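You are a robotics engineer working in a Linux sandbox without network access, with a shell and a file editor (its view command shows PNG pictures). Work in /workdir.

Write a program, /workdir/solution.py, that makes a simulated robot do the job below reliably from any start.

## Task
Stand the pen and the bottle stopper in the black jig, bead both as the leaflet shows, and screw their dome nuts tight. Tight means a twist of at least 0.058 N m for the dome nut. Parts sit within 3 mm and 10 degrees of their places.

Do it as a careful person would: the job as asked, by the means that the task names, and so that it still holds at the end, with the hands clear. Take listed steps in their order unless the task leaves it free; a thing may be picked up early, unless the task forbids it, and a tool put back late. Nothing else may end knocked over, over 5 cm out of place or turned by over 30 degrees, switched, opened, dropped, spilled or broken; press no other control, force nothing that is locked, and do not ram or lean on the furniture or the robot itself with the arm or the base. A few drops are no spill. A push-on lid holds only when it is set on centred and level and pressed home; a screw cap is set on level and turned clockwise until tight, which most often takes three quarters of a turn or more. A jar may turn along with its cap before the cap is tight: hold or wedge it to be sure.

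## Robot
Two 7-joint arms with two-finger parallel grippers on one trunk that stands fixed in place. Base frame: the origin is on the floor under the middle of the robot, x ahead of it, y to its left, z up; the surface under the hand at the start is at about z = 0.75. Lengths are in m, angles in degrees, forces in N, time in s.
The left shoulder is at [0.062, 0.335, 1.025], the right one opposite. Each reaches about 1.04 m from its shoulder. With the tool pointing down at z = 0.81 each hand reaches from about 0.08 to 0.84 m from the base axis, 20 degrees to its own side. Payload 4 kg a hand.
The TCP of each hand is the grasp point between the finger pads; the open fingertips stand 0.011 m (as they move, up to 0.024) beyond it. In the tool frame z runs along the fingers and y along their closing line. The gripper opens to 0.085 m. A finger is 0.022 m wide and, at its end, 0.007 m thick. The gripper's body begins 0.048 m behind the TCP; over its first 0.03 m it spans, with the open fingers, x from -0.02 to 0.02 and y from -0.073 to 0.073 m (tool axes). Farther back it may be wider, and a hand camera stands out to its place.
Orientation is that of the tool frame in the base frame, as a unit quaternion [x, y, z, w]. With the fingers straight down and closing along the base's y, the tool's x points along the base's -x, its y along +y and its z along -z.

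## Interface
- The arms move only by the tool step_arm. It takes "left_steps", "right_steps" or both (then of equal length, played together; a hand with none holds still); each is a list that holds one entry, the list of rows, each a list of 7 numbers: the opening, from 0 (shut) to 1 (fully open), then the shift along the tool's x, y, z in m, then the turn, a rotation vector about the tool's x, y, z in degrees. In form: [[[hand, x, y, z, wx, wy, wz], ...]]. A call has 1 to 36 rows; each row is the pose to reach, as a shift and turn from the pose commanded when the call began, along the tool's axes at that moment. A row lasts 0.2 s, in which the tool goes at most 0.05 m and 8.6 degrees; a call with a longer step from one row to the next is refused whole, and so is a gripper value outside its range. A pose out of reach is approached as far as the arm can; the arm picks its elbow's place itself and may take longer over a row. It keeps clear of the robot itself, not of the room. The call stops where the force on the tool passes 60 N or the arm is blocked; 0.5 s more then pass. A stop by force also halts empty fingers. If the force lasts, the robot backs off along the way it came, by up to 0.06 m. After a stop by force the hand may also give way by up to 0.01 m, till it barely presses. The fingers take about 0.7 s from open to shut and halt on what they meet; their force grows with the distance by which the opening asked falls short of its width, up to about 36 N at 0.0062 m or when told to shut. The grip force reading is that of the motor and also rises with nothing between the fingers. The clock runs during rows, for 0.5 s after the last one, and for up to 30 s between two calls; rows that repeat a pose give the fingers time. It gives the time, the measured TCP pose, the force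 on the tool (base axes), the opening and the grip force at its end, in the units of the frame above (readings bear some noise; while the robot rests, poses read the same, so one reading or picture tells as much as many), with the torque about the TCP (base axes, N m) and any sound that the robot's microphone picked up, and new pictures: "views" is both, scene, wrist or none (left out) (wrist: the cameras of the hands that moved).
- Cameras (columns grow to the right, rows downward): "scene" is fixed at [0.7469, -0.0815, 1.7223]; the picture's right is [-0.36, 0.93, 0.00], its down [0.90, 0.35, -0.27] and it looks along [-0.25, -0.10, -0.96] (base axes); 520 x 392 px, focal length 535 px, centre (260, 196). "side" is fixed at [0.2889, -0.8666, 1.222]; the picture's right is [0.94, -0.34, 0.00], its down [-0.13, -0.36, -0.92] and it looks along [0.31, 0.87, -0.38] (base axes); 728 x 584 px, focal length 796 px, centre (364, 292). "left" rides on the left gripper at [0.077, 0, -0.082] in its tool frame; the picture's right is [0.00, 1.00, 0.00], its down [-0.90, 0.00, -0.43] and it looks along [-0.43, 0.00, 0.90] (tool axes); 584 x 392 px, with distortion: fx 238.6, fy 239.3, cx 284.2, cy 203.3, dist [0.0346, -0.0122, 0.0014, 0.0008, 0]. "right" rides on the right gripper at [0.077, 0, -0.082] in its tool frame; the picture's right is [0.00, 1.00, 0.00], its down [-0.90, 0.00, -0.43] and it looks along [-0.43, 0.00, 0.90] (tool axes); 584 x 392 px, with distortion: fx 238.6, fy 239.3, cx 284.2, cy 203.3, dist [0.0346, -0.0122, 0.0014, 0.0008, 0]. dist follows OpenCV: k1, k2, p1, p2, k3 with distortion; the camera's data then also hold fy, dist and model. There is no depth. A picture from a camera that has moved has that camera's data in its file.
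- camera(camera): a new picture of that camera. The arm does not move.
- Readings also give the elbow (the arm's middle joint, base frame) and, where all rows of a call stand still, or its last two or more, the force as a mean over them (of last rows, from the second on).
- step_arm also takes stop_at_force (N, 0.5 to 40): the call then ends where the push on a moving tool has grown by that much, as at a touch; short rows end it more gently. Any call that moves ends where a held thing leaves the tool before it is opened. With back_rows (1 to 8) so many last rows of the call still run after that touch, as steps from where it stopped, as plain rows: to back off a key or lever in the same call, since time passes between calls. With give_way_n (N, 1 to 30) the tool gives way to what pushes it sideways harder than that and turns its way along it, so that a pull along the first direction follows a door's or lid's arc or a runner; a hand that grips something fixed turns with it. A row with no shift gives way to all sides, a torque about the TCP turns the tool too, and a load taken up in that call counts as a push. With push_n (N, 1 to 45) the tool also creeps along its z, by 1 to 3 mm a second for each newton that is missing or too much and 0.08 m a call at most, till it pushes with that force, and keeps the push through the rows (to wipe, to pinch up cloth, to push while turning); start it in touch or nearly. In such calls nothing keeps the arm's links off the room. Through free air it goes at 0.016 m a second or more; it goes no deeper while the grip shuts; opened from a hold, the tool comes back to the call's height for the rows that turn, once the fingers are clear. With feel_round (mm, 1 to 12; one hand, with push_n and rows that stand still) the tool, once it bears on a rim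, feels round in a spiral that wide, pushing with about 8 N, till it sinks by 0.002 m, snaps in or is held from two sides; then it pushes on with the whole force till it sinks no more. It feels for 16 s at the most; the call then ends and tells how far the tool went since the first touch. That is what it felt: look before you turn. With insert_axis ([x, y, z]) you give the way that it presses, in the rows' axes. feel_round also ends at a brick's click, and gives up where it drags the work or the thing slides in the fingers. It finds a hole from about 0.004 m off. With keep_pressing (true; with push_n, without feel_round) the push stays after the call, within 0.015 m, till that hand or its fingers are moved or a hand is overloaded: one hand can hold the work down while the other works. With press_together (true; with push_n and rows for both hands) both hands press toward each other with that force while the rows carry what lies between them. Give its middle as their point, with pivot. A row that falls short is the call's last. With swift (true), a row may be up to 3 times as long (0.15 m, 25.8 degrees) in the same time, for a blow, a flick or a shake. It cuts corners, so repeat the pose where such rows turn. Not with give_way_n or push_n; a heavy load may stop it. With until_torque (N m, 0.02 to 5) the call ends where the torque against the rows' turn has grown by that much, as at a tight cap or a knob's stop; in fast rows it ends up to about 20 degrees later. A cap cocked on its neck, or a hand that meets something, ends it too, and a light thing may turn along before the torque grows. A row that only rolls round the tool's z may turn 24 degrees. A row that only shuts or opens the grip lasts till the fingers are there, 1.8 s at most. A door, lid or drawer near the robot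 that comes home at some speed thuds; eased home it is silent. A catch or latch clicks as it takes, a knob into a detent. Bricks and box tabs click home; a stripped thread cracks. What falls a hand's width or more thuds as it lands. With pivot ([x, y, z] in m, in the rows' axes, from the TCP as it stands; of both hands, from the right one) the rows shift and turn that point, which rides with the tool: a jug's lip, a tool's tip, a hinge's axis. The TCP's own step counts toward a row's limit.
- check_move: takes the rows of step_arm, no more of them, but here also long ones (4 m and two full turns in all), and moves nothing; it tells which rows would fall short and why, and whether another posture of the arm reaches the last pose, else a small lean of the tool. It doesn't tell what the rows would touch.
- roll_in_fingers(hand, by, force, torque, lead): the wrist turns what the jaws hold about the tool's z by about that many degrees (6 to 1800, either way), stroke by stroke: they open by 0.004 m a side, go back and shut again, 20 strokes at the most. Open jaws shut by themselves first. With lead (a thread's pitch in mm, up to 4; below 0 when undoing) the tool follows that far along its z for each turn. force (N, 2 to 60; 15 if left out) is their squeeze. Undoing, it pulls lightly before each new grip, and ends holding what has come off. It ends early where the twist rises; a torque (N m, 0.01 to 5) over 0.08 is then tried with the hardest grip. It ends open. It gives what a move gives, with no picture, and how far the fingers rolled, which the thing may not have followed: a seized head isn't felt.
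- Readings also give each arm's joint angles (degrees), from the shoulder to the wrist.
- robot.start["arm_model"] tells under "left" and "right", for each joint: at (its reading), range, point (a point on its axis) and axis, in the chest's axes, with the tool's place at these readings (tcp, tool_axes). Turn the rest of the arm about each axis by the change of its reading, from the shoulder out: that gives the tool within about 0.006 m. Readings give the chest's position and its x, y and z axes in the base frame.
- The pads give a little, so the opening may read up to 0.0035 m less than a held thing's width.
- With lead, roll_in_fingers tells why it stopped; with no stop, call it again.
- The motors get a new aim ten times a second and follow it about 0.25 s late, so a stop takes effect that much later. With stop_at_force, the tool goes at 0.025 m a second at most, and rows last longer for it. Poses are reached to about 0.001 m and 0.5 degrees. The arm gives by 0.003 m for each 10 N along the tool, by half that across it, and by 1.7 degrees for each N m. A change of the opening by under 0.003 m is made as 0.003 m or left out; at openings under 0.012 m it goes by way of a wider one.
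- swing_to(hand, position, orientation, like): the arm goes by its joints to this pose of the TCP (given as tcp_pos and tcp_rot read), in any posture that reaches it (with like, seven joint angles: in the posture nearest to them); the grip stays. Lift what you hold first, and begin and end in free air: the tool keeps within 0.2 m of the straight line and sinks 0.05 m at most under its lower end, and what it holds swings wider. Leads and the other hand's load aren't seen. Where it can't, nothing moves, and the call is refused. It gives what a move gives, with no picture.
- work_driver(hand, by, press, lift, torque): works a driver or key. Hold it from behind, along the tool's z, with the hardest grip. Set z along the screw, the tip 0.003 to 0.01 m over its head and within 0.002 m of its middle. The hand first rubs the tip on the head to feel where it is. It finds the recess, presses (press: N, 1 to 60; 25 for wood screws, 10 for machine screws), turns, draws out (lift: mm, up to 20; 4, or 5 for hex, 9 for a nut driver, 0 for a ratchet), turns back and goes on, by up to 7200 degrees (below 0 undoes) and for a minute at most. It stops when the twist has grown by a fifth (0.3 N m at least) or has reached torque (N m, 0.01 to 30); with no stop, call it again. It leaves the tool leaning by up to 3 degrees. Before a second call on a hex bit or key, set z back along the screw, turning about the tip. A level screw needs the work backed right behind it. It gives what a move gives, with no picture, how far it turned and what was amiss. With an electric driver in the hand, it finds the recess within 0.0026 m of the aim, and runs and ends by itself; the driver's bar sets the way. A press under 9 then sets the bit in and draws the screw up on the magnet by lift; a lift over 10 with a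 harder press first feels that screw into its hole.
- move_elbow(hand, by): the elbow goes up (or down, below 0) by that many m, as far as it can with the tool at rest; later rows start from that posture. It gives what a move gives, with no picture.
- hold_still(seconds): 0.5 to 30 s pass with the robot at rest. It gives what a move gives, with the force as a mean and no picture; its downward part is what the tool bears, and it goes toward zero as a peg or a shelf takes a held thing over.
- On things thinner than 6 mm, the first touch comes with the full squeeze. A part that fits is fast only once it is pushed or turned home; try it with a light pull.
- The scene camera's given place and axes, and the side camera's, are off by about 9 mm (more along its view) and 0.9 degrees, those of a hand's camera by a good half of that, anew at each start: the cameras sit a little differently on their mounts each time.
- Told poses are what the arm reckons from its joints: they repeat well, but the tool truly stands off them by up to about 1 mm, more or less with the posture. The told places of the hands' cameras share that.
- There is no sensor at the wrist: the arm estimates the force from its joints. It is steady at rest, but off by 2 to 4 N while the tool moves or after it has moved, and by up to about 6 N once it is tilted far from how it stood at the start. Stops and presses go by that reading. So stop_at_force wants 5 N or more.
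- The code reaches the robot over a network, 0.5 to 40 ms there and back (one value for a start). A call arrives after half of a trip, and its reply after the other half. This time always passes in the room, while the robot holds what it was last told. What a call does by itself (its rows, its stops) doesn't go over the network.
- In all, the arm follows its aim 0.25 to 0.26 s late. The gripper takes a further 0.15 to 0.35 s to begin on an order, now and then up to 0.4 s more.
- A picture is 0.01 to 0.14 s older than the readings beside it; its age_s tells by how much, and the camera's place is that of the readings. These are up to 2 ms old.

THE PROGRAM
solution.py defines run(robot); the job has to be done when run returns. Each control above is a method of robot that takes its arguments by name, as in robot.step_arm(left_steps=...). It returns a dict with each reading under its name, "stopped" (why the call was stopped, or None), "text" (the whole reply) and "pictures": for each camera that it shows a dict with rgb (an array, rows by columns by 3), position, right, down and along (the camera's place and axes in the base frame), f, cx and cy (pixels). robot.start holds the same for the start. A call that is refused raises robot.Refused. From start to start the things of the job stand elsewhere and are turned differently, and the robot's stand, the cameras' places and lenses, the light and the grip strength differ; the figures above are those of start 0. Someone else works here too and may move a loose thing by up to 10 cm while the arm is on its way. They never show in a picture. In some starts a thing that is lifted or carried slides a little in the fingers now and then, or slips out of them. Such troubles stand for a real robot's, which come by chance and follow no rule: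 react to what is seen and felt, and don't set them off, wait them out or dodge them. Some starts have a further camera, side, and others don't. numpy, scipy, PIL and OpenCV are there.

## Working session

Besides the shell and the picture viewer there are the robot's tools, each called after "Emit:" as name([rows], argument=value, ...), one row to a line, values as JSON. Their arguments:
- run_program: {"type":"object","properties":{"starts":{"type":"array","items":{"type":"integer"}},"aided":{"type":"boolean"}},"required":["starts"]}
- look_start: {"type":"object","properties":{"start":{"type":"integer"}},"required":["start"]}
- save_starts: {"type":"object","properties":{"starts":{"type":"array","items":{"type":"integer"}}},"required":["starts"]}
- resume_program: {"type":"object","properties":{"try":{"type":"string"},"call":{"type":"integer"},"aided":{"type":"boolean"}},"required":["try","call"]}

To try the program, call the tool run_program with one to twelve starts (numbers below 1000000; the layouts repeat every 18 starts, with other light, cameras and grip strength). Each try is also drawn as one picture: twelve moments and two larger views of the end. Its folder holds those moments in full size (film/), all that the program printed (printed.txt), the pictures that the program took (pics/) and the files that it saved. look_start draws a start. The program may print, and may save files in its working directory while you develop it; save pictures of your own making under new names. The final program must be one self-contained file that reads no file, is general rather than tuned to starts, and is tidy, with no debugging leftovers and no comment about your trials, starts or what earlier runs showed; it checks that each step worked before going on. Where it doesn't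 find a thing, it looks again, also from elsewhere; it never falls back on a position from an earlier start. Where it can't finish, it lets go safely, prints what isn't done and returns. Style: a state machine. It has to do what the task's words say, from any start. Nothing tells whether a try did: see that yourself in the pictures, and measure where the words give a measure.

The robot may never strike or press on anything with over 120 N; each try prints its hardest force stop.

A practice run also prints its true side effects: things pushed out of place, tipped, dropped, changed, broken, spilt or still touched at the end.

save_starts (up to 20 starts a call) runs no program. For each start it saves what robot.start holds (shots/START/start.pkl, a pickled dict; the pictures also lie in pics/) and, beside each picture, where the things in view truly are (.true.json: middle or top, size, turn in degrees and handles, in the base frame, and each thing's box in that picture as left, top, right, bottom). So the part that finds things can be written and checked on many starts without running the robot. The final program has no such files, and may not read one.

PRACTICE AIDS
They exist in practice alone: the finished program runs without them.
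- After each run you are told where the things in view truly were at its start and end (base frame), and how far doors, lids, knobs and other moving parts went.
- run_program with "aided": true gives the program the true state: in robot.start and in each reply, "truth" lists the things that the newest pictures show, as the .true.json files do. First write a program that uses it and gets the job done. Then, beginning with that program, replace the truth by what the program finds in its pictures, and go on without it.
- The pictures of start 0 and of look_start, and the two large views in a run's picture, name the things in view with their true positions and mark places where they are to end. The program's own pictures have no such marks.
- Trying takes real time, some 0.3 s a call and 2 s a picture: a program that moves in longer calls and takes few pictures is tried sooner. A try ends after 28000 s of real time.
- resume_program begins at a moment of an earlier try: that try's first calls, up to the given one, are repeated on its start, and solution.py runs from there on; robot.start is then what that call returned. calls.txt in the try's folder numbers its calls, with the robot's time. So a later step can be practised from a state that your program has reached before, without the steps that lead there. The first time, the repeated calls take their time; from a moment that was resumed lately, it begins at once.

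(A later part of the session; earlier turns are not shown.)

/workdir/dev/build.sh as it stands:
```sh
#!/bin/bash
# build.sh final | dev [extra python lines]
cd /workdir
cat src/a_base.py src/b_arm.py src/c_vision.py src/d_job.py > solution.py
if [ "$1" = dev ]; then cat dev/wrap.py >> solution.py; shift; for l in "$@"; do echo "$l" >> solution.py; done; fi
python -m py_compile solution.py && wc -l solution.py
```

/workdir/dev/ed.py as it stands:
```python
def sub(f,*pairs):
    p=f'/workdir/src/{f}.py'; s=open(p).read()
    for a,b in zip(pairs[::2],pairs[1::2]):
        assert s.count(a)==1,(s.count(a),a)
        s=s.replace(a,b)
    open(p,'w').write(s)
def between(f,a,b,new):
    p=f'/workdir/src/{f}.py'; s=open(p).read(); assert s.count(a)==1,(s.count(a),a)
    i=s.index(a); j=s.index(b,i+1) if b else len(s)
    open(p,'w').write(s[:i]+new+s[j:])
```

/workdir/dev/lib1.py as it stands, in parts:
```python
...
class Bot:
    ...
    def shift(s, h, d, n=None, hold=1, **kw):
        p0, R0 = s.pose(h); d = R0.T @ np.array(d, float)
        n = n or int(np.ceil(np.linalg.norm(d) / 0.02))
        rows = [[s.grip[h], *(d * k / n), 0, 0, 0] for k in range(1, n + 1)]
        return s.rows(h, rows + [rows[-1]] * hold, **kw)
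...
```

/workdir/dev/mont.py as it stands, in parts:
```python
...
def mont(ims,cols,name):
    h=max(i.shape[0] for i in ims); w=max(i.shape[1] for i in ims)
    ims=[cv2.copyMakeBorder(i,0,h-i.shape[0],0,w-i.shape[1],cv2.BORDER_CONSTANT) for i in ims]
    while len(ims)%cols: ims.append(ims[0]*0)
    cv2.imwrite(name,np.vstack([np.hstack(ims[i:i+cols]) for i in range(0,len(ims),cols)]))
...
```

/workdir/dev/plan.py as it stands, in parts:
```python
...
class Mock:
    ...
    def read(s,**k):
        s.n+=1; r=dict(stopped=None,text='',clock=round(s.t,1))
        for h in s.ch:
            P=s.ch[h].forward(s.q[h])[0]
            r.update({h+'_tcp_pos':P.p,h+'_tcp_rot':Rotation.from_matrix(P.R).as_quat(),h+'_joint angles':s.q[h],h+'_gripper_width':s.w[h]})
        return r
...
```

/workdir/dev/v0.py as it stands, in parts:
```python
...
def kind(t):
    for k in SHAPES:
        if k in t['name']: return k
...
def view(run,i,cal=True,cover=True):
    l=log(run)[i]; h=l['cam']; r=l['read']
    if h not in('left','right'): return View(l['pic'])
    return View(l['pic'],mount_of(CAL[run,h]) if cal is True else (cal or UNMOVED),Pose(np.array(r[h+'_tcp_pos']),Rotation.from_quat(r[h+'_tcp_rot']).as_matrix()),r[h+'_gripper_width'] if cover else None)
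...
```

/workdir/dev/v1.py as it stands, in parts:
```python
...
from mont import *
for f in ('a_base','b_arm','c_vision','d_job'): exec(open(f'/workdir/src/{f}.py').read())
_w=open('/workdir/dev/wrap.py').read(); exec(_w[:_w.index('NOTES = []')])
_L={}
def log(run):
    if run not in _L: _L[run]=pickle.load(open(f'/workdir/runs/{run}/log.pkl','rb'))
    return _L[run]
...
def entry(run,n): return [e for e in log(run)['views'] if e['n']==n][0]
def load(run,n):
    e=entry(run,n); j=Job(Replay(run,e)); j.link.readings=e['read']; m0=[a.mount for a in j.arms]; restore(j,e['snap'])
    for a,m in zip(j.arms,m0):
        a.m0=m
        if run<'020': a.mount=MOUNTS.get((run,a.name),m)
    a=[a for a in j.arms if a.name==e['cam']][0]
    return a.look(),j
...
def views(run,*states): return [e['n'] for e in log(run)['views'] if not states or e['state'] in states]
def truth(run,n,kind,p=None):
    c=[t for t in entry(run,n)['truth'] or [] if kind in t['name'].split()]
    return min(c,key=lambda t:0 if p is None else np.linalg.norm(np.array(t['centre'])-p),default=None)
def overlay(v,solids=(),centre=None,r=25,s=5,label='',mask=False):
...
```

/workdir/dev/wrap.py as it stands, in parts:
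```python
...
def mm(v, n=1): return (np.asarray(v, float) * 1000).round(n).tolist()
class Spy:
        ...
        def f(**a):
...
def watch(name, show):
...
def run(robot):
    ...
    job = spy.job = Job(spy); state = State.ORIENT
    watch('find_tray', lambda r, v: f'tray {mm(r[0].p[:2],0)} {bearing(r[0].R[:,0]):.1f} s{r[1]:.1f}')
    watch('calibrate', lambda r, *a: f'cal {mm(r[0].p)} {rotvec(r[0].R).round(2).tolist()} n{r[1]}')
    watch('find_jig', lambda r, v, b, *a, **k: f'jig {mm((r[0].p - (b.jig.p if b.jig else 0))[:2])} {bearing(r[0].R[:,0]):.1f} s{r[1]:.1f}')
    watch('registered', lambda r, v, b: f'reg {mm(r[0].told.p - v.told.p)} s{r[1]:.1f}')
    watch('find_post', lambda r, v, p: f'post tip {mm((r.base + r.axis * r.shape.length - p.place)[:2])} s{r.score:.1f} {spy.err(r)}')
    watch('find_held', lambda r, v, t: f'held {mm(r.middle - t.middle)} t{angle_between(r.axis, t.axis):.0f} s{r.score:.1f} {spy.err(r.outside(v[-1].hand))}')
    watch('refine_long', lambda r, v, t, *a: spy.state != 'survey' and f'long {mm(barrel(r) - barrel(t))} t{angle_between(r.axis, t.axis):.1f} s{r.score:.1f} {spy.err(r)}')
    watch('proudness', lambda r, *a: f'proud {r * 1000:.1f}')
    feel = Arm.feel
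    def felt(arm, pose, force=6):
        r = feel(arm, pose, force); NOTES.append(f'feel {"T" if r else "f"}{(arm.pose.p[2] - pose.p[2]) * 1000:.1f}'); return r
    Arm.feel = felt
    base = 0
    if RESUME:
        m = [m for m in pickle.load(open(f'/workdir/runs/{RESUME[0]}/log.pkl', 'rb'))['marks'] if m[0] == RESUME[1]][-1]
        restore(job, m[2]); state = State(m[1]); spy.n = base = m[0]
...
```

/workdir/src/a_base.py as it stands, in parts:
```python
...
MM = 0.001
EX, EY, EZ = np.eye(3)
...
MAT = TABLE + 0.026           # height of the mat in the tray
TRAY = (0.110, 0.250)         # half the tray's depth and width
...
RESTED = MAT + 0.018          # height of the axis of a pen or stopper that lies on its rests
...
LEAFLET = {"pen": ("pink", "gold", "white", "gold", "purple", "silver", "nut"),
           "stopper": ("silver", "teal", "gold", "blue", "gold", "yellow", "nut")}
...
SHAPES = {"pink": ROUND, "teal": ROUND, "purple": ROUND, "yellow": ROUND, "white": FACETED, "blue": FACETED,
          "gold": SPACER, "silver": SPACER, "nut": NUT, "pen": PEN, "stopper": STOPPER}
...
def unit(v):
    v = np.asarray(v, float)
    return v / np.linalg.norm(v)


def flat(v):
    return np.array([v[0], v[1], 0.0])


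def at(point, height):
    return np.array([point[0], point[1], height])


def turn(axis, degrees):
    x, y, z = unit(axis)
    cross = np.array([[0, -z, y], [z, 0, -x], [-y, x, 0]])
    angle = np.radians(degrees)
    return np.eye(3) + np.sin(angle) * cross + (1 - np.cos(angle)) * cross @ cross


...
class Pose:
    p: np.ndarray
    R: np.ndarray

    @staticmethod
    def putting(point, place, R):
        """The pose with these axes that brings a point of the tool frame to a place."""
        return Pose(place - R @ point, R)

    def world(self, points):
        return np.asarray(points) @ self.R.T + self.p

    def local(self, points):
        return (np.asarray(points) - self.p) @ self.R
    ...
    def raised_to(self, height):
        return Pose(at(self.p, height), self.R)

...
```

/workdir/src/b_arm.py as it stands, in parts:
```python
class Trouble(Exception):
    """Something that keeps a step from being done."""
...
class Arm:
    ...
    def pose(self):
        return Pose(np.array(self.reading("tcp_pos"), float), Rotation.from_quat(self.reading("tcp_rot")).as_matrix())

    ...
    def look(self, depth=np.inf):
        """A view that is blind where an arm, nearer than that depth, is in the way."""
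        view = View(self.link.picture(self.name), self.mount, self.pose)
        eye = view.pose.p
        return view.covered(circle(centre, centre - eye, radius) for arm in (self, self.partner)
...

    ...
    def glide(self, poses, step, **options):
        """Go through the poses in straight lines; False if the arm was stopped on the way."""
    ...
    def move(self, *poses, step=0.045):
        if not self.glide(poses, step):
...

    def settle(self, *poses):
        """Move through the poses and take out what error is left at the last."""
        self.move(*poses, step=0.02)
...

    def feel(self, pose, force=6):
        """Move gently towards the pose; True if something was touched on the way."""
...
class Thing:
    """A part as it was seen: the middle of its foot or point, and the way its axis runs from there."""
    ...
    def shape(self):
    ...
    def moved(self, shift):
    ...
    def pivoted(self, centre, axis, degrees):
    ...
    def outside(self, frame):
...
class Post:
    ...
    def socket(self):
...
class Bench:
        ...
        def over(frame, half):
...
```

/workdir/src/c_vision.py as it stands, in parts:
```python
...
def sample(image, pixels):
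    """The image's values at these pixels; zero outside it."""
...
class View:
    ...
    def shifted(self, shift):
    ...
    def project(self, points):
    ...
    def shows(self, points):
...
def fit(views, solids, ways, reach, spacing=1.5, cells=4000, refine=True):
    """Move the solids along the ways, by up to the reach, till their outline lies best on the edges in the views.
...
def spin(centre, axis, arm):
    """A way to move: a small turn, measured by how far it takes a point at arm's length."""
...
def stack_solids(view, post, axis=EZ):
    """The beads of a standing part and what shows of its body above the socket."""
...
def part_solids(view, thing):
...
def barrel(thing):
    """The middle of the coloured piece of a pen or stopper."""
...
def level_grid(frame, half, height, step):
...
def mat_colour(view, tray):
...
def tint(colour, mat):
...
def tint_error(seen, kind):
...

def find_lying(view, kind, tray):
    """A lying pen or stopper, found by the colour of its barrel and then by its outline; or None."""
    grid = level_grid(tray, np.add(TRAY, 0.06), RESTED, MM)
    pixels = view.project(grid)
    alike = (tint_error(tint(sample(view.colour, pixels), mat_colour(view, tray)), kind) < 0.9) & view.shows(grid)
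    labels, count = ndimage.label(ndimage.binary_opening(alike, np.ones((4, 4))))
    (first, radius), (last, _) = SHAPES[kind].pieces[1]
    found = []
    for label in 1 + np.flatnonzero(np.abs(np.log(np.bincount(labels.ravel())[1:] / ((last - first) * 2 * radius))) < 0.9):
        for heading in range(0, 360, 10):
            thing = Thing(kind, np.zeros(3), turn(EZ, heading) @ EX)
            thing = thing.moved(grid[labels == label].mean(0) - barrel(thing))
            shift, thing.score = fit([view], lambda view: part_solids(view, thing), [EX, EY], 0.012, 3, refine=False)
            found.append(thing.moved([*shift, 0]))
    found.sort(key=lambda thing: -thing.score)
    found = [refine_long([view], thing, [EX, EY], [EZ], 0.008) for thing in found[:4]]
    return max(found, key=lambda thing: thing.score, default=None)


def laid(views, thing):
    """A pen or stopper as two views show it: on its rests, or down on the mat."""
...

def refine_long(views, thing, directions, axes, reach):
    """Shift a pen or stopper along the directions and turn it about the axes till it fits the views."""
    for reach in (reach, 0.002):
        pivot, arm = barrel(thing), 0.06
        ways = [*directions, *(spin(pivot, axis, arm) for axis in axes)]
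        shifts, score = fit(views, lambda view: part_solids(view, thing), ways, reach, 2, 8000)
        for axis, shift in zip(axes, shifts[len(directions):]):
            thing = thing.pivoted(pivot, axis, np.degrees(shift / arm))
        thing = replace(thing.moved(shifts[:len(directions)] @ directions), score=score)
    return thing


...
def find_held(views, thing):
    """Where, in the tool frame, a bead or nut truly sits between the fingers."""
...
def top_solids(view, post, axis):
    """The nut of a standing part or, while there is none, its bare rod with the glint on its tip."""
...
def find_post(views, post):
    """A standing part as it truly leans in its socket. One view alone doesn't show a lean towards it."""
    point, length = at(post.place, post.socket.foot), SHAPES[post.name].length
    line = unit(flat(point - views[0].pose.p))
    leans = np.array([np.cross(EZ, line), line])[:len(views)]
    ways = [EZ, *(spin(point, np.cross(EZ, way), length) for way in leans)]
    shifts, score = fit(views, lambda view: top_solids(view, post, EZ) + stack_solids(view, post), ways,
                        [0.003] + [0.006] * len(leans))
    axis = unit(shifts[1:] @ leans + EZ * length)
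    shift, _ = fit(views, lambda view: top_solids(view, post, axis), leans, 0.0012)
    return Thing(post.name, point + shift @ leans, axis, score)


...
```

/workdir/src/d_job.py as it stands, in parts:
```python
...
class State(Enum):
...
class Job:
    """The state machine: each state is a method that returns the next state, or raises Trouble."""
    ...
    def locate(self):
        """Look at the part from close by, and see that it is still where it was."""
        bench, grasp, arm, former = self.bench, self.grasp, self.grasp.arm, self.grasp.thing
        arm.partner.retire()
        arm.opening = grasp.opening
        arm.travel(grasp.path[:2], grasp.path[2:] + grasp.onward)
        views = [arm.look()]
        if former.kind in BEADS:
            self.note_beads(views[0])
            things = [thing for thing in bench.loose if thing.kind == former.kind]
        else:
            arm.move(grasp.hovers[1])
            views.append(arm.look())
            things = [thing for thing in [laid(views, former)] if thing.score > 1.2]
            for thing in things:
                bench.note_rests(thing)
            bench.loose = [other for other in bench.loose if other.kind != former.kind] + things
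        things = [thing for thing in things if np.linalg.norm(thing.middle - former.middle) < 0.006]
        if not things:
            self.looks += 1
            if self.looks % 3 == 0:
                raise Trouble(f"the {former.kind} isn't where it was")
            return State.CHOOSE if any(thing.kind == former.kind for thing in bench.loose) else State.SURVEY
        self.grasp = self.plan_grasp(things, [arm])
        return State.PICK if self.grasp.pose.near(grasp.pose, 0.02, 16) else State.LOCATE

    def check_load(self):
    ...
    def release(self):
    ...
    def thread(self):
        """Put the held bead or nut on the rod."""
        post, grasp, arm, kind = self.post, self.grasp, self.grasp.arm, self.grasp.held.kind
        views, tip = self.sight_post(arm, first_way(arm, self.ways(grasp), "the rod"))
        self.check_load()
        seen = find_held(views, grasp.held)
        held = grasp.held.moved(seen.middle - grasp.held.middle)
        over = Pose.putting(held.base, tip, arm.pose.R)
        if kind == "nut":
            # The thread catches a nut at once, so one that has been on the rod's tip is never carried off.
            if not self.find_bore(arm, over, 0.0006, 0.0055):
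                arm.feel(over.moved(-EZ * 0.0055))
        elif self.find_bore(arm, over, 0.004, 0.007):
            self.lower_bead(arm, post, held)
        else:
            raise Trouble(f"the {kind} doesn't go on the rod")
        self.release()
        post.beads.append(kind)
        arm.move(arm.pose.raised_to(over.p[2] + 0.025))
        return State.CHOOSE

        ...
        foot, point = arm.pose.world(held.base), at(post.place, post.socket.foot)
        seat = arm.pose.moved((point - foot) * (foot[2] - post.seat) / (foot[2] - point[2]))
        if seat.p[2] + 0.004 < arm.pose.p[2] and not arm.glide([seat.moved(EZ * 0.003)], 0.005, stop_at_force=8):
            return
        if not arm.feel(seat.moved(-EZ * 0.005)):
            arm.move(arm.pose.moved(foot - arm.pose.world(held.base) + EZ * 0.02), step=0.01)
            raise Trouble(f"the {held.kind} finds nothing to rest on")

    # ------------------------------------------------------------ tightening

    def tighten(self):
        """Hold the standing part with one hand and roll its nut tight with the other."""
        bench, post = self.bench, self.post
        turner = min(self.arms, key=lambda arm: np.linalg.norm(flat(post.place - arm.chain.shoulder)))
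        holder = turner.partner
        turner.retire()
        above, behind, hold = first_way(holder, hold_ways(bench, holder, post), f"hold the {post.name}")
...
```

View /workdir/v/a.png

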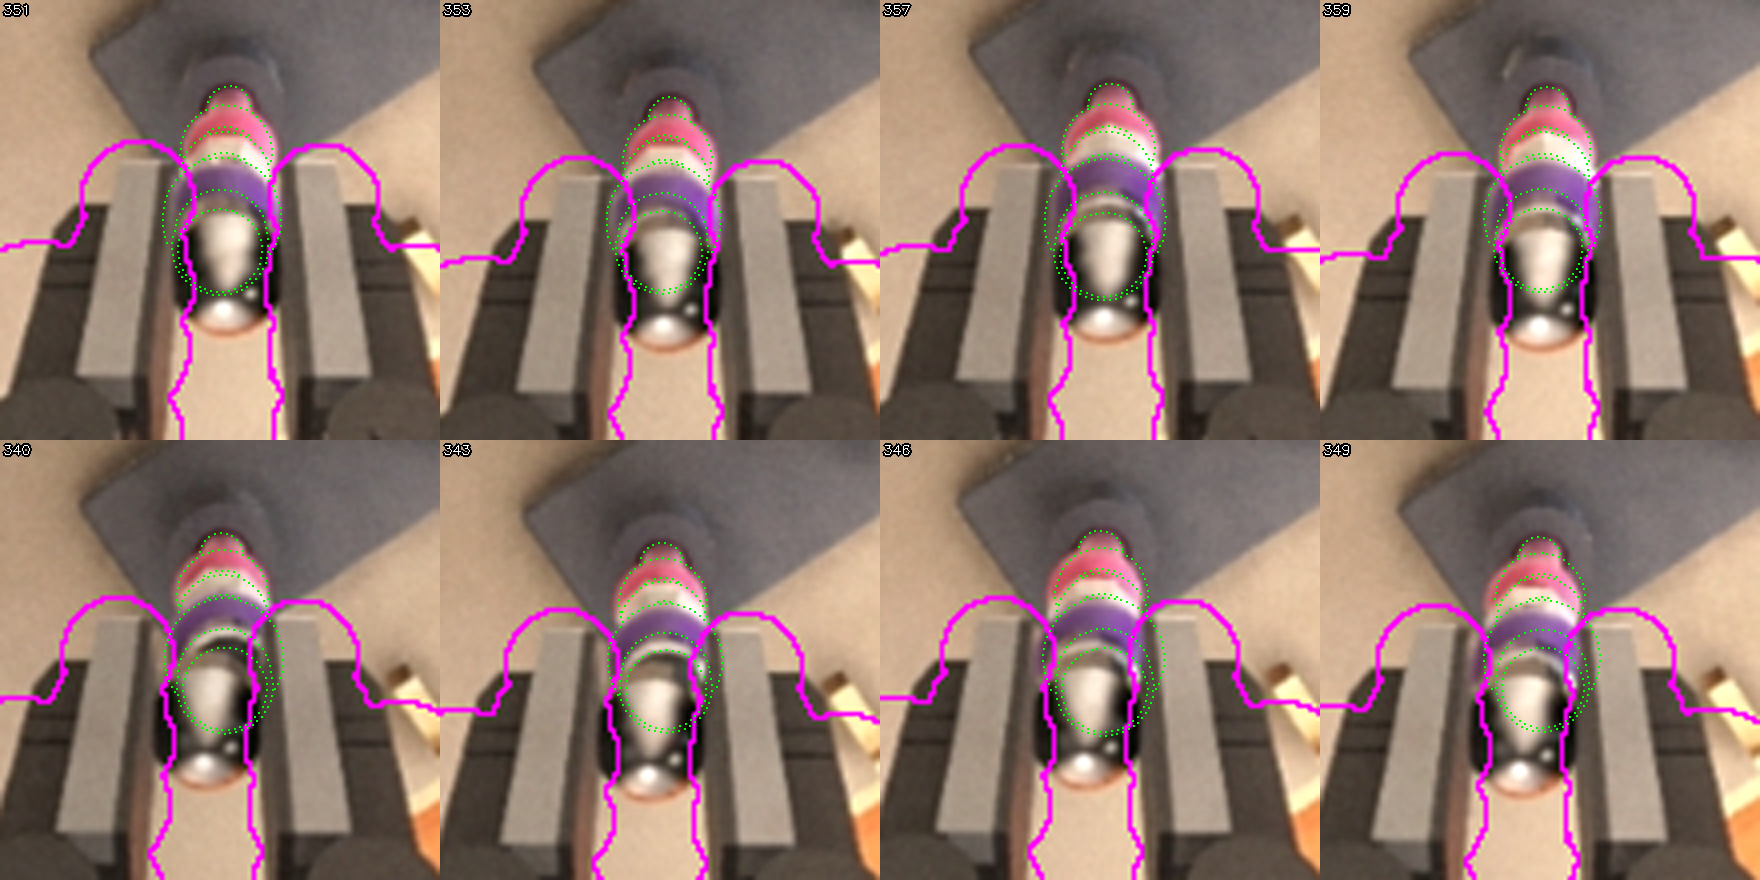

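```bash
cd /workdir && cat > /tmp/a.py <<'E'
exec(open('/workdir/dev/v1.py').read())
r='021_start0'; ims=[]
print(views(r,'survey','locate')[:8])
def flipped(t): return t.pivoted(barrel(t),EZ,180)
for n in views(r,'survey')[:2]:
    v,j=load(r,n)
    t=find_lying(v,'pen',j.bench.tray); f=refine_long([v],flipped(t),[EX,EY],[EZ],0.008)
    print(n,mm(t.middle),t.score,mm(f.middle),f.score)
    for x in(t,f): ims.append(overlay(v,[part_solids(v,x)],barrel(t),120,2,f'{n} {x.score:.2f}',mask=True))
a,b=views(r,'locate')[:2]
(v1,j),(v2,_)=load(r,a),load(r,b)
t=j.grasp.thing
for x in (laid([v1,v2],t),laid([v1,v2],flipped(t))):
    print(mm(x.middle),x.score)
    for v in(v1,v2): ims.append(overlay(v,[part_solids(v,x)],barrel(t),190,1,f'{x.score:.2f}',mask=True))
ims=[cv2.resize(i,(480,480)) for i in ims]
mont(ims,4,'/workdir/v/a.png')
E
python /tmp/a.py | cut -c1-900
```

```text
[27, 30, 34, 36, 41, 45, 49, 51]
27 [688.8, 0.4, 794.0] 2.7882265593808238 [688.7, -58.5, 794.0] 2.5127512915272634
30 [676.5, -63.7, 794.0] 2.6927935722379663 [676.1, -3.5, 794.0] 1.9401418761550426
[689.2, -4.5, 794.0] 1.5938994565821631
[689.4, -71.8, 794.0] 1.7930258515053228
```

View /workdir/v/a.png

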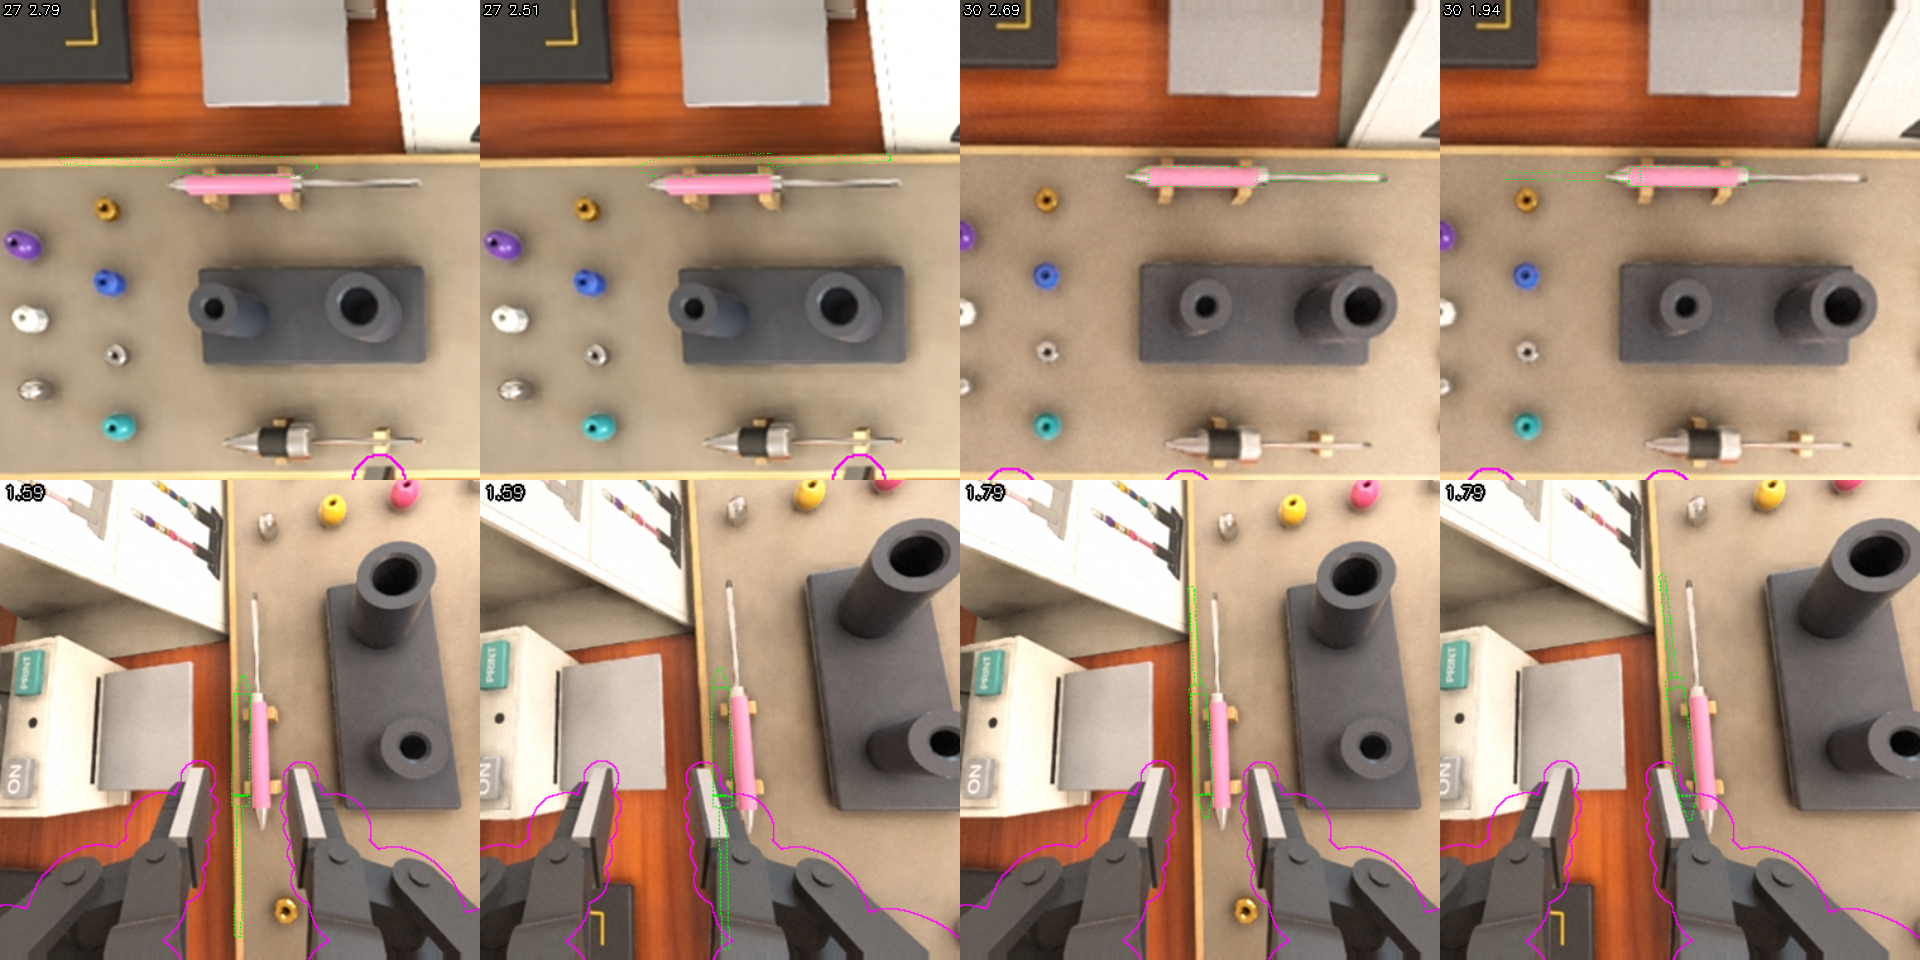

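```bash
cd /workdir && ls runs | tr '\n' ' '; cat > /tmp/a.py <<'E'
exec(open('/workdir/dev/v1.py').read())
import glob
def flipped(t): return t.pivoted(barrel(t),EZ,180)
def errs(v,t,tray):
    (first, _), (last, _) = t.shape.pieces[1]
    spots=t.base+np.linspace(first+2,last-2,15)[:,None]*MM*t.axis
    return np.median(tint_error(tint(sample(v.colour,v.project(spots)),mat_colour(v,tray)),t.kind))
for d in sorted(glob.glob('/workdir/runs/02[01]_start*')):
    r=d.split('/')[-1]; out=[]
    for n in views(r,'survey')[:2]:
        v,j=load(r,n)
        for k in('pen','stopper'):
            t=find_lying(v,k,j.bench.tray)
            if t is None: out.append(f'{k[0]} none'); continue
            f=refine_long([v],flipped(t),[EX,EY],[EZ],0.003); T=truth(r,n,k)
            out.append(f"{k[0]} {t.score:.1f}/{f.score:.1f} c{errs(v,t,j.bench.tray):.1f} e{np.linalg.norm(t.middle-T['centre'])*1000 if T else -1:.0f}")
    ns=views(r,'locate')[:4]
    for a,b in zip(ns[::2],ns[1::2]):
        (v1,j),(v2,_)=load(r,a),load(r,b)
        if j.grasp.held.kind in LEAFLET:
            t=laid([v1,v2],j.grasp.thing); out.append(f"L{t.kind[0]} {t.score:.1f} c{errs(v1,t,j.bench.tray):.1f},{errs(v2,t,j.bench.tray):.1f}")
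    print(r,' | '.join(out)); _L.clear()
E
python /tmp/a.py | cut -c1-900
```

```text
002_start5 003_start0 004_start0 005_start0 006_start0 007_start0 008_start0 009_start0 010_start0 011_start0 012_start0 013_start0 014_start1 014_start12 014_start3 014_start8 015_start12 015_start5 016_start12 016_start3 016_start7 017_start17 017_start4 018_start17 018_start4 019_start17 019_start2 020_start11 020_start12 020_start13 020_start2 020_start5 020_start8 021_start0 021_start1 021_start10 021_start14 021_start15 021_start16 021_start3 021_start6 021_start7 021_start9 022_start0 023_start0 024_start0 020_start11 p 3.0/2.0 c0.4 e2 | s 2.1/1.2 c0.2 e1 | p 2.8/2.6 c1.9 e72 | s 2.1/1.0 c0.2 e1 | Lp 2.2 c0.1,0.4 | Ls 1.9 c0.4,0.4
020_start12 p 2.9/2.0 c0.1 e1 | s 2.1/1.2 c0.2 e2 | p 2.9/2.0 c0.2 e0 | s 2.4/0.9 c0.5 e2 | Lp 1.6 c0.1,0.1 | Ls 1.6 c0.6,0.5
020_start13 p 2.9/2.0 c0.1 e1 | s 2.1/1.1 c0.1 e3 | p 3.0/2.0 c0.0 e2 | s 1.3/0.9 c2.2 e266 | Lp 2.7 c0.2,0.2 | Ls 2.1 c0.4,0.4
020_start2 p 3.3/2.2 c0.2 e1 | s 2.2/1.2 c0.2 e2 | p 2.8/2.0 c0.1 e1 | s 1.5/0.8 c1.9 e199 | Lp 2.4 c0.2,0.3 | Ls 2.2 c0.5,0.5
020_start5 p 2.3/1.8 c0.2 e2 | s 1.5/1.1 c0.2 e3 | p 2.8/1.9 c0.1 e3 | s 2.1/1.1 c0.3 e1 | Lp 1.9 c0.2,0.1 | Ls 1.5 c0.4,0.4
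020_start8 p 2.6/1.8 c0.1 e3 | s 1.8/1.1 c0.3 e1 | p 2.7/1.9 c0.3 e1 | s 2.2/1.0 c0.3 e2 | Lp 2.5 c0.1,0.1 | Ls 1.8 c0.5,0.5
021_start0 p 2.8/2.4 c2.0 e67 | s 2.0/1.2 c0.2 e1 | p 2.7/1.9 c0.2 e1 | s 2.0/1.1 c0.3 e1 | Lp 1.6 c1.8,1.7 | Lp 2.4 c0.1,0.1
021_start1 p 2.8/1.8 c0.2 e2 | s 2.6/1.1 c0.3 e1 | p 2.6/2.3 c2.1 e62 | s 2.2/0.9 c0.1 e2 | Lp 2.3 c0.2,0.2 | Ls 2.2 c0.3,0.5
021_start10 p 2.6/1.8 c0.4 e2 | s 2.1/1.0 c0.3 e3 | p 3.3/2.2 c0.3 e1 | s 2.5/1.0 c0.2 e1 | Lp 1.9 c0.2,0.1 | Ls 1.9 c0.4,0.4
021_start14 p 2.6/1.7 c0.1 e3 | s 1.8/1.0 c0.5 e4 | p 2.8/2.7 c1.9 e72 | s 1.8/1.1 c0.4 e1 | Lp 1.6 c1.8,1.9 | Lp 1.8 c1.7,1.7
021_start15 p 3.0/1.8 c0.2 e1 | s 2.6/1.1 c0.2 e1 | p 3.1/2.0 c0.1 e2 | s 2.7/1.1 c0.3 e1 | Lp 2.6 c0.2,0.2 | Ls 2.3 c0.4,0.2
021_start16 p 2.8/1.9 c0.2 e1 | s 1.9/1.3 c0.3 e2 | p 2.8/1.9 c0.4 e1 | s 2.0/0.9 c0.2 e2 | Lp 2.5 c0.2,0.1 | Ls 2.3 c0.5,0.4
021_start3 p 2.3/1.7 c0.2 e3 | s 1.6/0.9 c0.2 e5 | p 2.8/1.9 c0.2 e1 | s 1.5/0.8 c2.0 e198 | Lp 1.9 c0.3,0.3 | Ls 1.5 c0.3,0.3
021_start6 p 3.0/2.1 c0.1 e1 | s 1.9/1.2 c0.1 e2 | p 3.2/2.1 c0.1 e2 | s 2.2/1.2 c0.2 e2 | Lp 2.4 c0.1,0.2 | Ls 1.8 c0.4,0.4
021_start7 p 2.4/1.7 c0.2 e1 | s 1.6/0.9 c0.3 e1 | p 3.1/2.2 c0.1 e2 | s 2.4/0.9 c0.1 e1 | Lp 2.0 c0.1,0.2 | Ls 1.6 c0.4,0.5
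021_start9 p 2.7/1.9 c0.2 e1 | s 1.9/1.1 c0.4 e2 | p 3.4/2.4 c0.1 e0 | s 2.6/1.1 c0.2 e1 | Lp 2.3 c0.1,0.2 | Ls 2.2 c0.6,0.7
```

```bash
cd /workdir && cp -r src src_021 && cat > /tmp/e.py <<'E'
exec(open('/workdir/dev/ed.py').read())
between('c_vision','def find_lying(','def refine_long(','''def coloured(view, thing, mat):
    """Whether a pen or stopper that lay so would have its own colour along its barrel."""
    (first, _), (last, _) = thing.shape.pieces[1]
    spots = thing.base + np.linspace(first + 2, last - 2, 15)[:, None] * MM * thing.axis
    return np.median(tint_error(tint(sample(view.colour, view.project(spots)), mat), thing.kind)) < 1.2


def find_lying(view, kind, tray):
    """A lying pen or stopper, found by the colour of its barrel and then by its outline; or None."""
    grid, mat = level_grid(tray, np.add(TRAY, 0.06), RESTED, MM), mat_colour(view, tray)
    alike = (tint_error(tint(sample(view.colour, view.project(grid)), mat), kind) < 0.9) & view.shows(grid)
    labels, _ = ndimage.label(ndimage.binary_opening(alike, np.ones((4, 4))))
    (first, radius), (last, _) = SHAPES[kind].pieces[1]
    found = []
    for label in 1 + np.flatnonzero(np.abs(np.log(np.bincount(labels.ravel())[1:] / ((last - first) * 2 * radius))) < 0.9):
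        for heading in range(0, 360, 10):
            thing = Thing(kind, np.zeros(3), turn(EZ, heading) @ EX)
            thing = thing.moved(grid[labels == label].mean(0) - barrel(thing))
            shift, thing.score = fit([view], lambda view: part_solids(view, thing), [EX, EY], 0.008, 3, refine=False)
            found.append(thing.moved([*shift, 0]))
    found = sorted((thing for thing in found if coloured(view, thing, mat)), key=lambda thing: -thing.score)
    found = [refine_long([view], thing, [EX, EY], [EZ], 0.006) for thing in found[:4]]
    return max((thing for thing in found if coloured(view, thing, mat)), key=lambda thing: thing.score, default=None)


def laid(views, thing, tray):
    """A pen or stopper as two views show it, on its rests or down on the mat; or None."""
    guesses = (replace(thing, base=at(thing.base, height)) for height in (RESTED, MAT + thing.shape.width / 2))
    found = [refine_long(views, guess, [EX, EY], [EZ], reach) for guess, reach in product(guesses, (0.004, 0.009))]
    found = [thing for thing in found if all(coloured(view, thing, mat_colour(view, tray)) for view in views)]
    return max((thing for thing in found if thing.score > 1.2), key=lambda thing: thing.score, default=None)


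''')
sub('c_vision','''    shift, _ = fit(views, lambda view: top_solids(view, post, axis), leans, 0.0012)
    return Thing(post.name, point + shift @ leans, axis, score)
''','''    tips = [fit([view.shifted(-EZ * shifts[0])], lambda view: top_solids(view, post, axis), leans, 0.0012)[0] for view in views]
    return Thing(post.name, point + np.mean(tips, 0) @ leans, axis, score)
''')
sub('d_job','things = [thing for thing in [laid(views, former)] if thing.score > 1.2]','things = list(filter(None, [laid(views, former, bench.tray)]))')
E
python /tmp/e.py; cat > /tmp/a.py <<'E'
exec(open('/workdir/dev/v1.py').read())
import glob
def find_post2(views, post, mode):
    point, length = at(post.place, post.socket.foot), SHAPES[post.name].length
    line = unit(flat(point - views[0].pose.p))
    leans = np.array([np.cross(EZ, line), line])[:len(views)]
    ways = [EZ, *(spin(point, np.cross(EZ, way), length) for way in leans)]
    shifts, score = fit(views, lambda view: top_solids(view, post, EZ) + stack_solids(view, post), ways,[0.003] + [0.006] * len(leans))
    axis = unit(shifts[1:] @ leans + EZ * length); tip=point+axis*length
    S=lambda view: top_solids(view, post, axis)
    sv=[v.shifted(-EZ*shifts[0]) for v in views]
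    old=fit(views,S,leans,0.0012)[0]@leans
    joint=fit(sv,S,leans,0.0012)[0]@leans
    each=np.mean([fit([v],S,leans,0.0012)[0] for v in sv],0)@leans
    three=fit(sv,S,[*leans,EZ],[0.0012,0.0012,0.002])[0][:2]@leans
    return [tip+x for x in(0,old,joint,each,three)],shifts[0]
R=[]
for d in sorted(glob.glob('/workdir/runs/021_start*')):
    r=d.split('/')[-1]; ns=views(r,'thread'); dz=[]
    for a,b in zip(ns[::2],ns[1::2]):
        (v1,j),(v2,_)=load(r,a),load(r,b); arm=j.grasp.arm
        vs=[]
        for n in(a,b):
            e=entry(r,n); j.link.readings=e['read']; j.link.robot.e=e; vs.append(arm.look(0.12))
        post=j.post; tips,z=find_post2(vs,post,0); dz.append(z)
        held=find_held(vs,j.grasp.held)
        he=np.mean([held.outside(v.hand).middle-truth(r,n,held.kind,held.outside(v.hand).middle)['centre'] for v,n in zip(vs,(a,b))],0)
        # true tip: straight line through the point and all the parts on the post
        P=np.array([t['centre'] for n in(a,b) for t in entry(r,n)['truth'] if np.linalg.norm(np.array(t['centre'][:2])-post.place[:2])<0.008 and t['centre'][2]<post.tip-0.003])
        jig=[t['centre'] for t in entry(r,a)['truth'] if 'jig' in t['name']]
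        if len(post.beads)>=4:
            top=P[P[:,2]>P[:,2].max()-0.03].mean(0)
            H=vs[0].hand.R; ax=np.array([unit(np.cross(EZ,H[:,1])),unit(flat(H[:,1]))])
            R.append((r,post.name,len(post.beads),[ax@(t-top-he)*1000 for t in tips]))
    print(r,mm(dz)); _L.clear()
pickle.dump(R,open('/tmp/R.pkl','wb'))
A=np.array([x[3] for x in R])
for i,n in enumerate('stage1 old joint each three'.split()): print(n,A[:,i].mean(0).round(2),A[:,i].std(0).round(2),np.sort(np.linalg.norm(A[:,i],axis=1))[-6:].round(1))
E
python /tmp/a.py | cut -c1-900
```

```text
021_start0 [-3.6, -1.3, -3.5, -2.1, -4.2, -1.6, -1.5, -2.1, -3.9, -1.2, -3.1, -1.4, -3.9, -3.2]
021_start1 [-2.4, -1.4, -2.3, -0.3, -3.7, -0.5, 0.6, -1.0, -2.3, -0.8, -1.0, 0.6, -2.7, 0.3]
021_start10 [-2.3, -1.3, -2.0, -0.6, -4.1, -1.0, -1.7, 1.3, -3.9, -0.2, -2.4, 0.3, -3.1, 1.4]
021_start14 [-1.0, -1.4, -2.4, -1.6, -4.1, -1.3, -1.7, 2.0, -3.9, -2.6, -3.8, 1.6, -0.7, -1.0]
021_start15 [-2.0, -0.4, -3.0, -0.8, -4.3, -0.7, -0.0, 0.5, -3.2, 0.0, -2.0, -1.4, -3.7, -0.3]
021_start16 [-2.5, -2.5, -2.7, 0.0, -3.5, -0.2, -2.0, 0.8, -2.2, 0.9, -1.5, 0.0, -1.1, 1.1]
021_start3 [-3.3, -1.5, -3.4, -2.4, -3.7, -0.0, -2.1, -2.8, -3.9, -1.7, -2.0, -0.8, -0.7, -0.4]
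021_start6 [-2.5, -1.6, -2.3, -0.5, -3.9, 1.5, -1.0, -0.5, -3.9, -2.0, -1.7, 0.4, -3.5, -2.0]
021_start7 [-1.4, 0.4, -2.4, -0.5, -2.8, 2.0, 0.2, 1.6, -2.5, 0.1, -2.5, 0.3, -2.8, 1.7]
021_start9 [-2.7, -1.7, -3.4, -1.5, -4.1, -1.3, -1.8, 0.7, -3.0, -1.2, -2.9, 0.7, -2.1, -0.6]
stage1 [0.34 0.07] [0.55 0.61] [1.3 1.3 1.3 1.6 1.7 2.1]
old [0.62 0.4 ] [0.57 0.83] [1.7 1.7 2.  2.  2.1 2.2]
joint [0.45 0.2 ] [0.58 0.68] [1.5 1.5 1.8 1.9 2.  2.2]
each [0.53 0.16] [0.55 0.57] [1.6 1.7 2.  2.  2.1 2.1]
three [0.3  0.19] [0.58 0.62] [1.6 1.7 1.9 1.9 2.  2.1]
```

```bash
cd /workdir && cat > /tmp/e.py <<'E'
exec(open('/workdir/dev/ed.py').read())
sub('c_vision','''    tips = [fit([view.shifted(-EZ * shifts[0])], lambda view: top_solids(view, post, axis), leans, 0.0012)[0] for view in views]
    return Thing(post.name, point + np.mean(tips, 0) @ leans, axis, score)
''','''    shift, _ = fit([view.shifted(-EZ * shifts[0]) for view in views], lambda view: top_solids(view, post, axis),
                   [EZ, *leans], [0.002] + [0.0012] * len(leans))
    return Thing(post.name, point + shift[1:] @ leans, axis, score)


def stack_rise(view, post, guess):
    """How far the beads of a standing part show above their place, given a guess."""
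    view = view.shifted(-EZ * guess)
    return guess + fit([view], lambda view: stack_solids(view, post), [EZ, view.pose.R[:, 0]], (0.011, 0.003))[0][0]
''')
between('d_job','''        if kind == "nut":
            # The thread catches''','    @staticmethod\n    def lower_bead','''        goes_on = self.nut_goes_on if kind == "nut" else self.bead_goes_on
        ring = [turn(EZ, angle) @ unit(flat(over.R[:, 1])) * 0.0026 for angle in (0, 180, 60, 240, 120, 300)]
        for miss in [np.zeros(3), *ring]:
            arm.settle(over.moved(miss + EZ * 0.005))
            if goes_on(arm, held, over.moved(miss)):
                self.release()
                post.beads.append(kind)
                arm.move(arm.pose.raised_to(over.p[2] + 0.025))
                return State.CHOOSE
            arm.settle(arm.pose.raised_to(over.p[2] + 0.005))
        raise Trouble(f"the {kind} doesn't go on the rod")

    def nut_goes_on(self, arm, _, over):
        """Press the nut on the rod's tip, and try with a light pull whether the thread has caught it."""
        arm.feel(over.moved(-EZ * 0.0055))
        self.check_load()
        pressed, lift = arm.pose, 0.015
        before = stack_rise(arm.look(0.12), self.post, 0)
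        arm.settle(pressed.moved(EZ * lift))
        if stack_rise(arm.look(0.12), self.post, before + lift / 2) < before + lift / 2:
            return False
        arm.feel(pressed.moved(-EZ * 0.002))
        return True

''')
between('d_job','    @staticmethod\n    def lower_bead','    # ------------------------------------------------------------ tightening','''    def bead_goes_on(self, arm, held, over):
        """If the rod enters the bead, slide the bead down till it is felt to rest on the one below."""
        post = self.post
        arm.feel(over.moved(-EZ * 0.007))
        self.check_load()
        if over.p[2] - arm.pose.p[2] < 0.004:
            return False
        foot, point = arm.pose.world(held.base), at(post.place, post.socket.foot)
        seat = arm.pose.moved((point - foot) * (foot[2] - post.seat) / (foot[2] - point[2]))
        stopped = seat.p[2] + 0.004 < arm.pose.p[2] and not arm.glide([seat.moved(EZ * 0.003)], 0.005, stop_at_force=8)
        if not stopped and not arm.feel(seat.moved(-EZ * 0.005)):
            arm.move(over.moved(EZ * 0.01), step=0.01)
            raise Trouble(f"the {held.kind} finds nothing to rest on")
        return True

''')
E
python /tmp/e.py; python - <<'E'
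p='/workdir/dev/wrap.py'; s=open(p).read()
s=s.replace("    watch('proudness'","    watch('stack_rise', lambda r, *a: f'rise {r * 1000:.1f}')\n    watch('proudness'")
open(p,'w').write(s)
E
cat > dev/exp2.py <<'E'
_sp = Job.sight_post
def sp(self, arm, path):
    v, tip = _sp(self, arm, path); return v, tip + np.array([*OFF, 0]) * MM
Job.sight_post = sp
STOP = lambda job, state: True
E
dev/build.sh dev "RESUME=('021_start0', 333)" "$(cat dev/exp2.py)" "OFF=(2.5,-1.5)"
```

```text
1853 solution.py
```

Emit:
resume_program(try="021_start0", call=333, aided=true)

```text
start 0: the program ran to its end; ended at 656 s after 56 calls; force stops 0; side effects: none; picture: runs/025_start0/film.png
truly, at the start (base frame, m): pen blank middle [0.676, -0.065, 0.794], turned 0.0 degrees; round pink bead middle [0.57, -0.205, 0.783], turned -90.0 degrees; gold spacer middle [0.666, 0.065, 0.78], turned -90.0 degrees; faceted white bead middle [0.595, 0.12, 0.783], turned -90.0 degrees; gold spacer middle [0.547, -0.26, 0.78], turned -90.0 degrees; round purple bead middle [0.643, 0.12, 0.783], turned -90.0 degrees; silver spacer middle [0.522, -0.205, 0.78], turned -90.0 degrees; bottle stopper middle [0.512, -0.078, 0.794], turned -177.0 degrees; silver spacer middle [0.57, 0.065, 0.78], turned -90.0 degrees; round teal bead middle [0.522, 0.065, 0.783], turned -90.0 degrees; gold spacer middle [0.595, -0.26, 0.78], turned -90.0 degrees; faceted blue bead middle [0.618, 0.065, 0.783], turned -90.0 degrees; gold spacer middle [0.643, -0.26, 0.78], turned -90.0 degrees; round yellow bead middle [0.618, -0.205, 0.783], turned -90.0 degrees; dome nut middle [0.547, 0.12, 0.784], turned -90.0 degrees; dome nut middle [0.666, -0.205, 0.784], turned -90.0 degrees
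truly, at the end (base frame, m): pen blank middle [0.596, -0.029, 0.866], turned 29.0 degrees; round pink bead middle [0.596, -0.029, 0.878], turned -87.0 degrees; gold spacer middle [0.598, -0.113, 0.897], turned -106.0 degrees; faceted white bead middle [0.596, -0.029, 0.901], turned -107.0 degrees; gold spacer middle [0.596, -0.029, 0.89], turned -74.0 degrees; round purple bead middle [0.597, -0.03, 0.923], turned -110.0 degrees; silver spacer middle [0.597, -0.112, 0.852], turned -92.0 degrees; bottle stopper middle [0.596, -0.112, 0.857], turned -23.0 degrees; silver spacer middle [0.597, -0.029, 0.935], turned -113.0 degrees; round teal bead middle [0.597, -0.112, 0.864], turned -114.0 degrees; gold spacer middle [0.597, -0.113, 0.875], turned -76.0 degrees; faceted blue bead middle [0.598, -0.113, 0.886], turned -106.0 degrees; gold spacer middle [0.596, -0.029, 0.912], turned -74.0 degrees; round yellow bead middle [0.599, -0.113, 0.909], turned -90.0 degrees; dome nut middle [0.597, -0.03, 0.951], turned -100.0 degrees; dome nut middle [0.666, -0.205, 0.784], turned -90.0 degrees
333 656 thread  post tip [1.1, 0.1] s2.3 err [0.0, 0.3, -0.0] tilt 1 | held [-0.2, 0.0, -0.2] t16 s2.5 err [-0.2, 0.2, -0.3] tilt 1 | feel T4.7 | rise -5.9 | rise -3.4 | feel T4.5 | rise -4.7 | rise -1.6 | feel T4.5 | rise -8.7 | rise -4.1 | feel T4.3 | rise -7.2 | rise -6.2 | feel T4.2 | rise -2.2 | rise -4.6 | feel T3.9 | rise -7.2 | rise -3.5 | feel T1.6 | rise -3.9 | rise 11.1 | feel T2.0 (2s)
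```

```bash
cd /workdir && cat > /tmp/a.py <<'E'
exec(open('/workdir/dev/v1.py').read())
import glob,re
ims=[]
for r in ('021_start1','021_start3','021_start9','021_start15'):
    for n,st,c,ar,rr in log(r)['calls']:
        if c=='roll_in_fingers' and r<'021_start3':
            h=ar['hand']
            print(n,h,rr['clock'],rr[h+'_tcp_pos'],rr[h+'_torque'],[l for l in rr['text'].split('\n') if not l.startswith(('clock','left_','right_','chest','left joints','right joints'))], rr['stopped'])
    ns=views(r,'tighten')
    for n in ns[0:1]+ns[3:5]+ns[7:8]:
        v,j=load(r,n); ims.append(overlay(v,[],at(j.post.place,j.post.tip-0.01),70,3,f'{r} {n}'))
mont(ims,4,'/workdir/v/a.png')
E
python /tmp/a.py | cut -c1-400
```

```text
339 left 685.2 [0.5976, 0.073, 0.9671] [0.11, 0.11, -0.01] ['fingers rolled: 910.0', 'strokes: 6'] None
340 left 755.6 [0.5982, 0.0732, 0.9662] [-0.22, 0.19, -0.1] ['fingers rolled: 890.0', 'strokes: 6'] None
341 left 804.0 [0.5979, 0.0739, 0.9656] [0.13, -0.12, -0.02] ['fingers rolled: 362.0', 'strokes: 5', 'stopped: the twist at the wrist rose to the torque asked for'] the twist at the wrist rose to the torque asked for
342 left 815.2 [0.5979, 0.0736, 0.9658] [0.03, -0.15, 0.07] ['fingers rolled: 2.0', 'strokes: 2', 'stopped: the twist at the wrist rose to the torque asked for'] the twist at the wrist rose to the torque asked for
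343 left 826.5 [0.5978, 0.0735, 0.9658] [0.04, -0.26, 0.01] ['fingers rolled: 2.0', 'strokes: 2', 'stopped: the twist at the wrist rose to the torque asked for'] the twist at the wrist rose to the torque asked for
386 right 962.8 [0.5948, -0.0126, 0.943] [0.24, -0.25, -0.11] ['fingers rolled: 1030.0', 'strokes: 6'] None
387 right 1033.9 [0.5956, -0.0119, 0.9412] [0.12, 0.14, -0.23] ['fingers rolled: 920.0', 'strokes: 6'] None
388 right 1070.4 [0.5947, -0.0127, 0.9416] [0.21, -0.15, -0.06] ['fingers rolled: 193.0', 'strokes: 4', 'stopped: the twist at the wrist rose to the torque asked for'] the twist at the wrist rose to the torque asked for
389 right 1081.5 [0.5943, -0.0127, 0.9416] [0.08, -0.12, -0.06] ['fingers rolled: 1.0', 'strokes: 2', 'stopped: the twist at the wrist rose to the torque asked for'] the twist at the wrist rose to the torque asked for
390 right 1092.7 [0.5941, -0.0128, 0.9419] [0.2, 0.11, -0.08] ['fingers rolled: 1.0', 'strokes: 2', 'stopped: the twist at the wrist rose to the torque asked for'] the twist at the wrist rose to the torque asked for
336 right 679.2 [0.6917, -0.0284, 0.9675] [0.04, -0.31, 0.03] ['fingers rolled: 870.0', 'strokes: 6'] None
337 right 750.7 [0.6907, -0.0274, 0.967] [0.13, -0.09, 0.09] ['fingers rolled: 910.0', 'strokes: 6'] None
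338 right 799.2 [0.6912, -0.0278, 0.9667] [-0.03, -0.26, -0.1] ['fingers rolled: 373.0', 'strokes: 5', 'stopped: the twist at the wrist rose to the torque asked for'] the twist at the wrist rose to the torque asked for
339 right 810.5 [0.6912, -0.0279, 0.967] [0.14, -0.21, -0.09] ['fingers rolled: 2.0', 'strokes: 2', 'stopped: the twist at the wrist rose to the torque asked for'] the twist at the wrist rose to the torque asked for
340 right 821.5 [0.6909, -0.0275, 0.9674] [0.34, -0.23, -0.06] ['fingers rolled: 2.0', 'strokes: 2', 'stopped: the twist at the wrist rose to the torque asked for'] the twist at the wrist rose to the torque asked for
385 right 964.9 [0.6955, -0.1131, 0.943] [0.17, -0.09, -0.04] ['fingers rolled: 870.0', 'strokes: 6'] None
386 right 1035.8 [0.6958, -0.1132, 0.9411] [0.05, -0.14, -0.05] ['fingers rolled: 910.0', 'strokes: 6'] None
387 right 1083.4 [0.6958, -0.113, 0.9407] [-0.15, 0.02, -0.04] ['fingers rolled: 373.0', 'strokes: 5', 'stopped: the twist at the wrist rose to the torque asked for'] the twist at the wrist rose to the torque asked for
388 right 1094.8 [0.6958, -0.1131, 0.9407] [0.07, -0.11, -0.03] ['fingers rolled: 1.0', 'strokes: 2', 'stopped: the twist at the wrist rose to the torque asked for'] the twist at the wrist rose to the torque asked for
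389 right 1106.5 [0.6959, -0.1133, 0.9407] [-0.21, 0.0, -0.17] ['fingers rolled: 1.0', 'strokes: 2', 'stopped: the twist at the wrist rose to the torque asked for'] the twist at the wrist rose to the torque asked for
```

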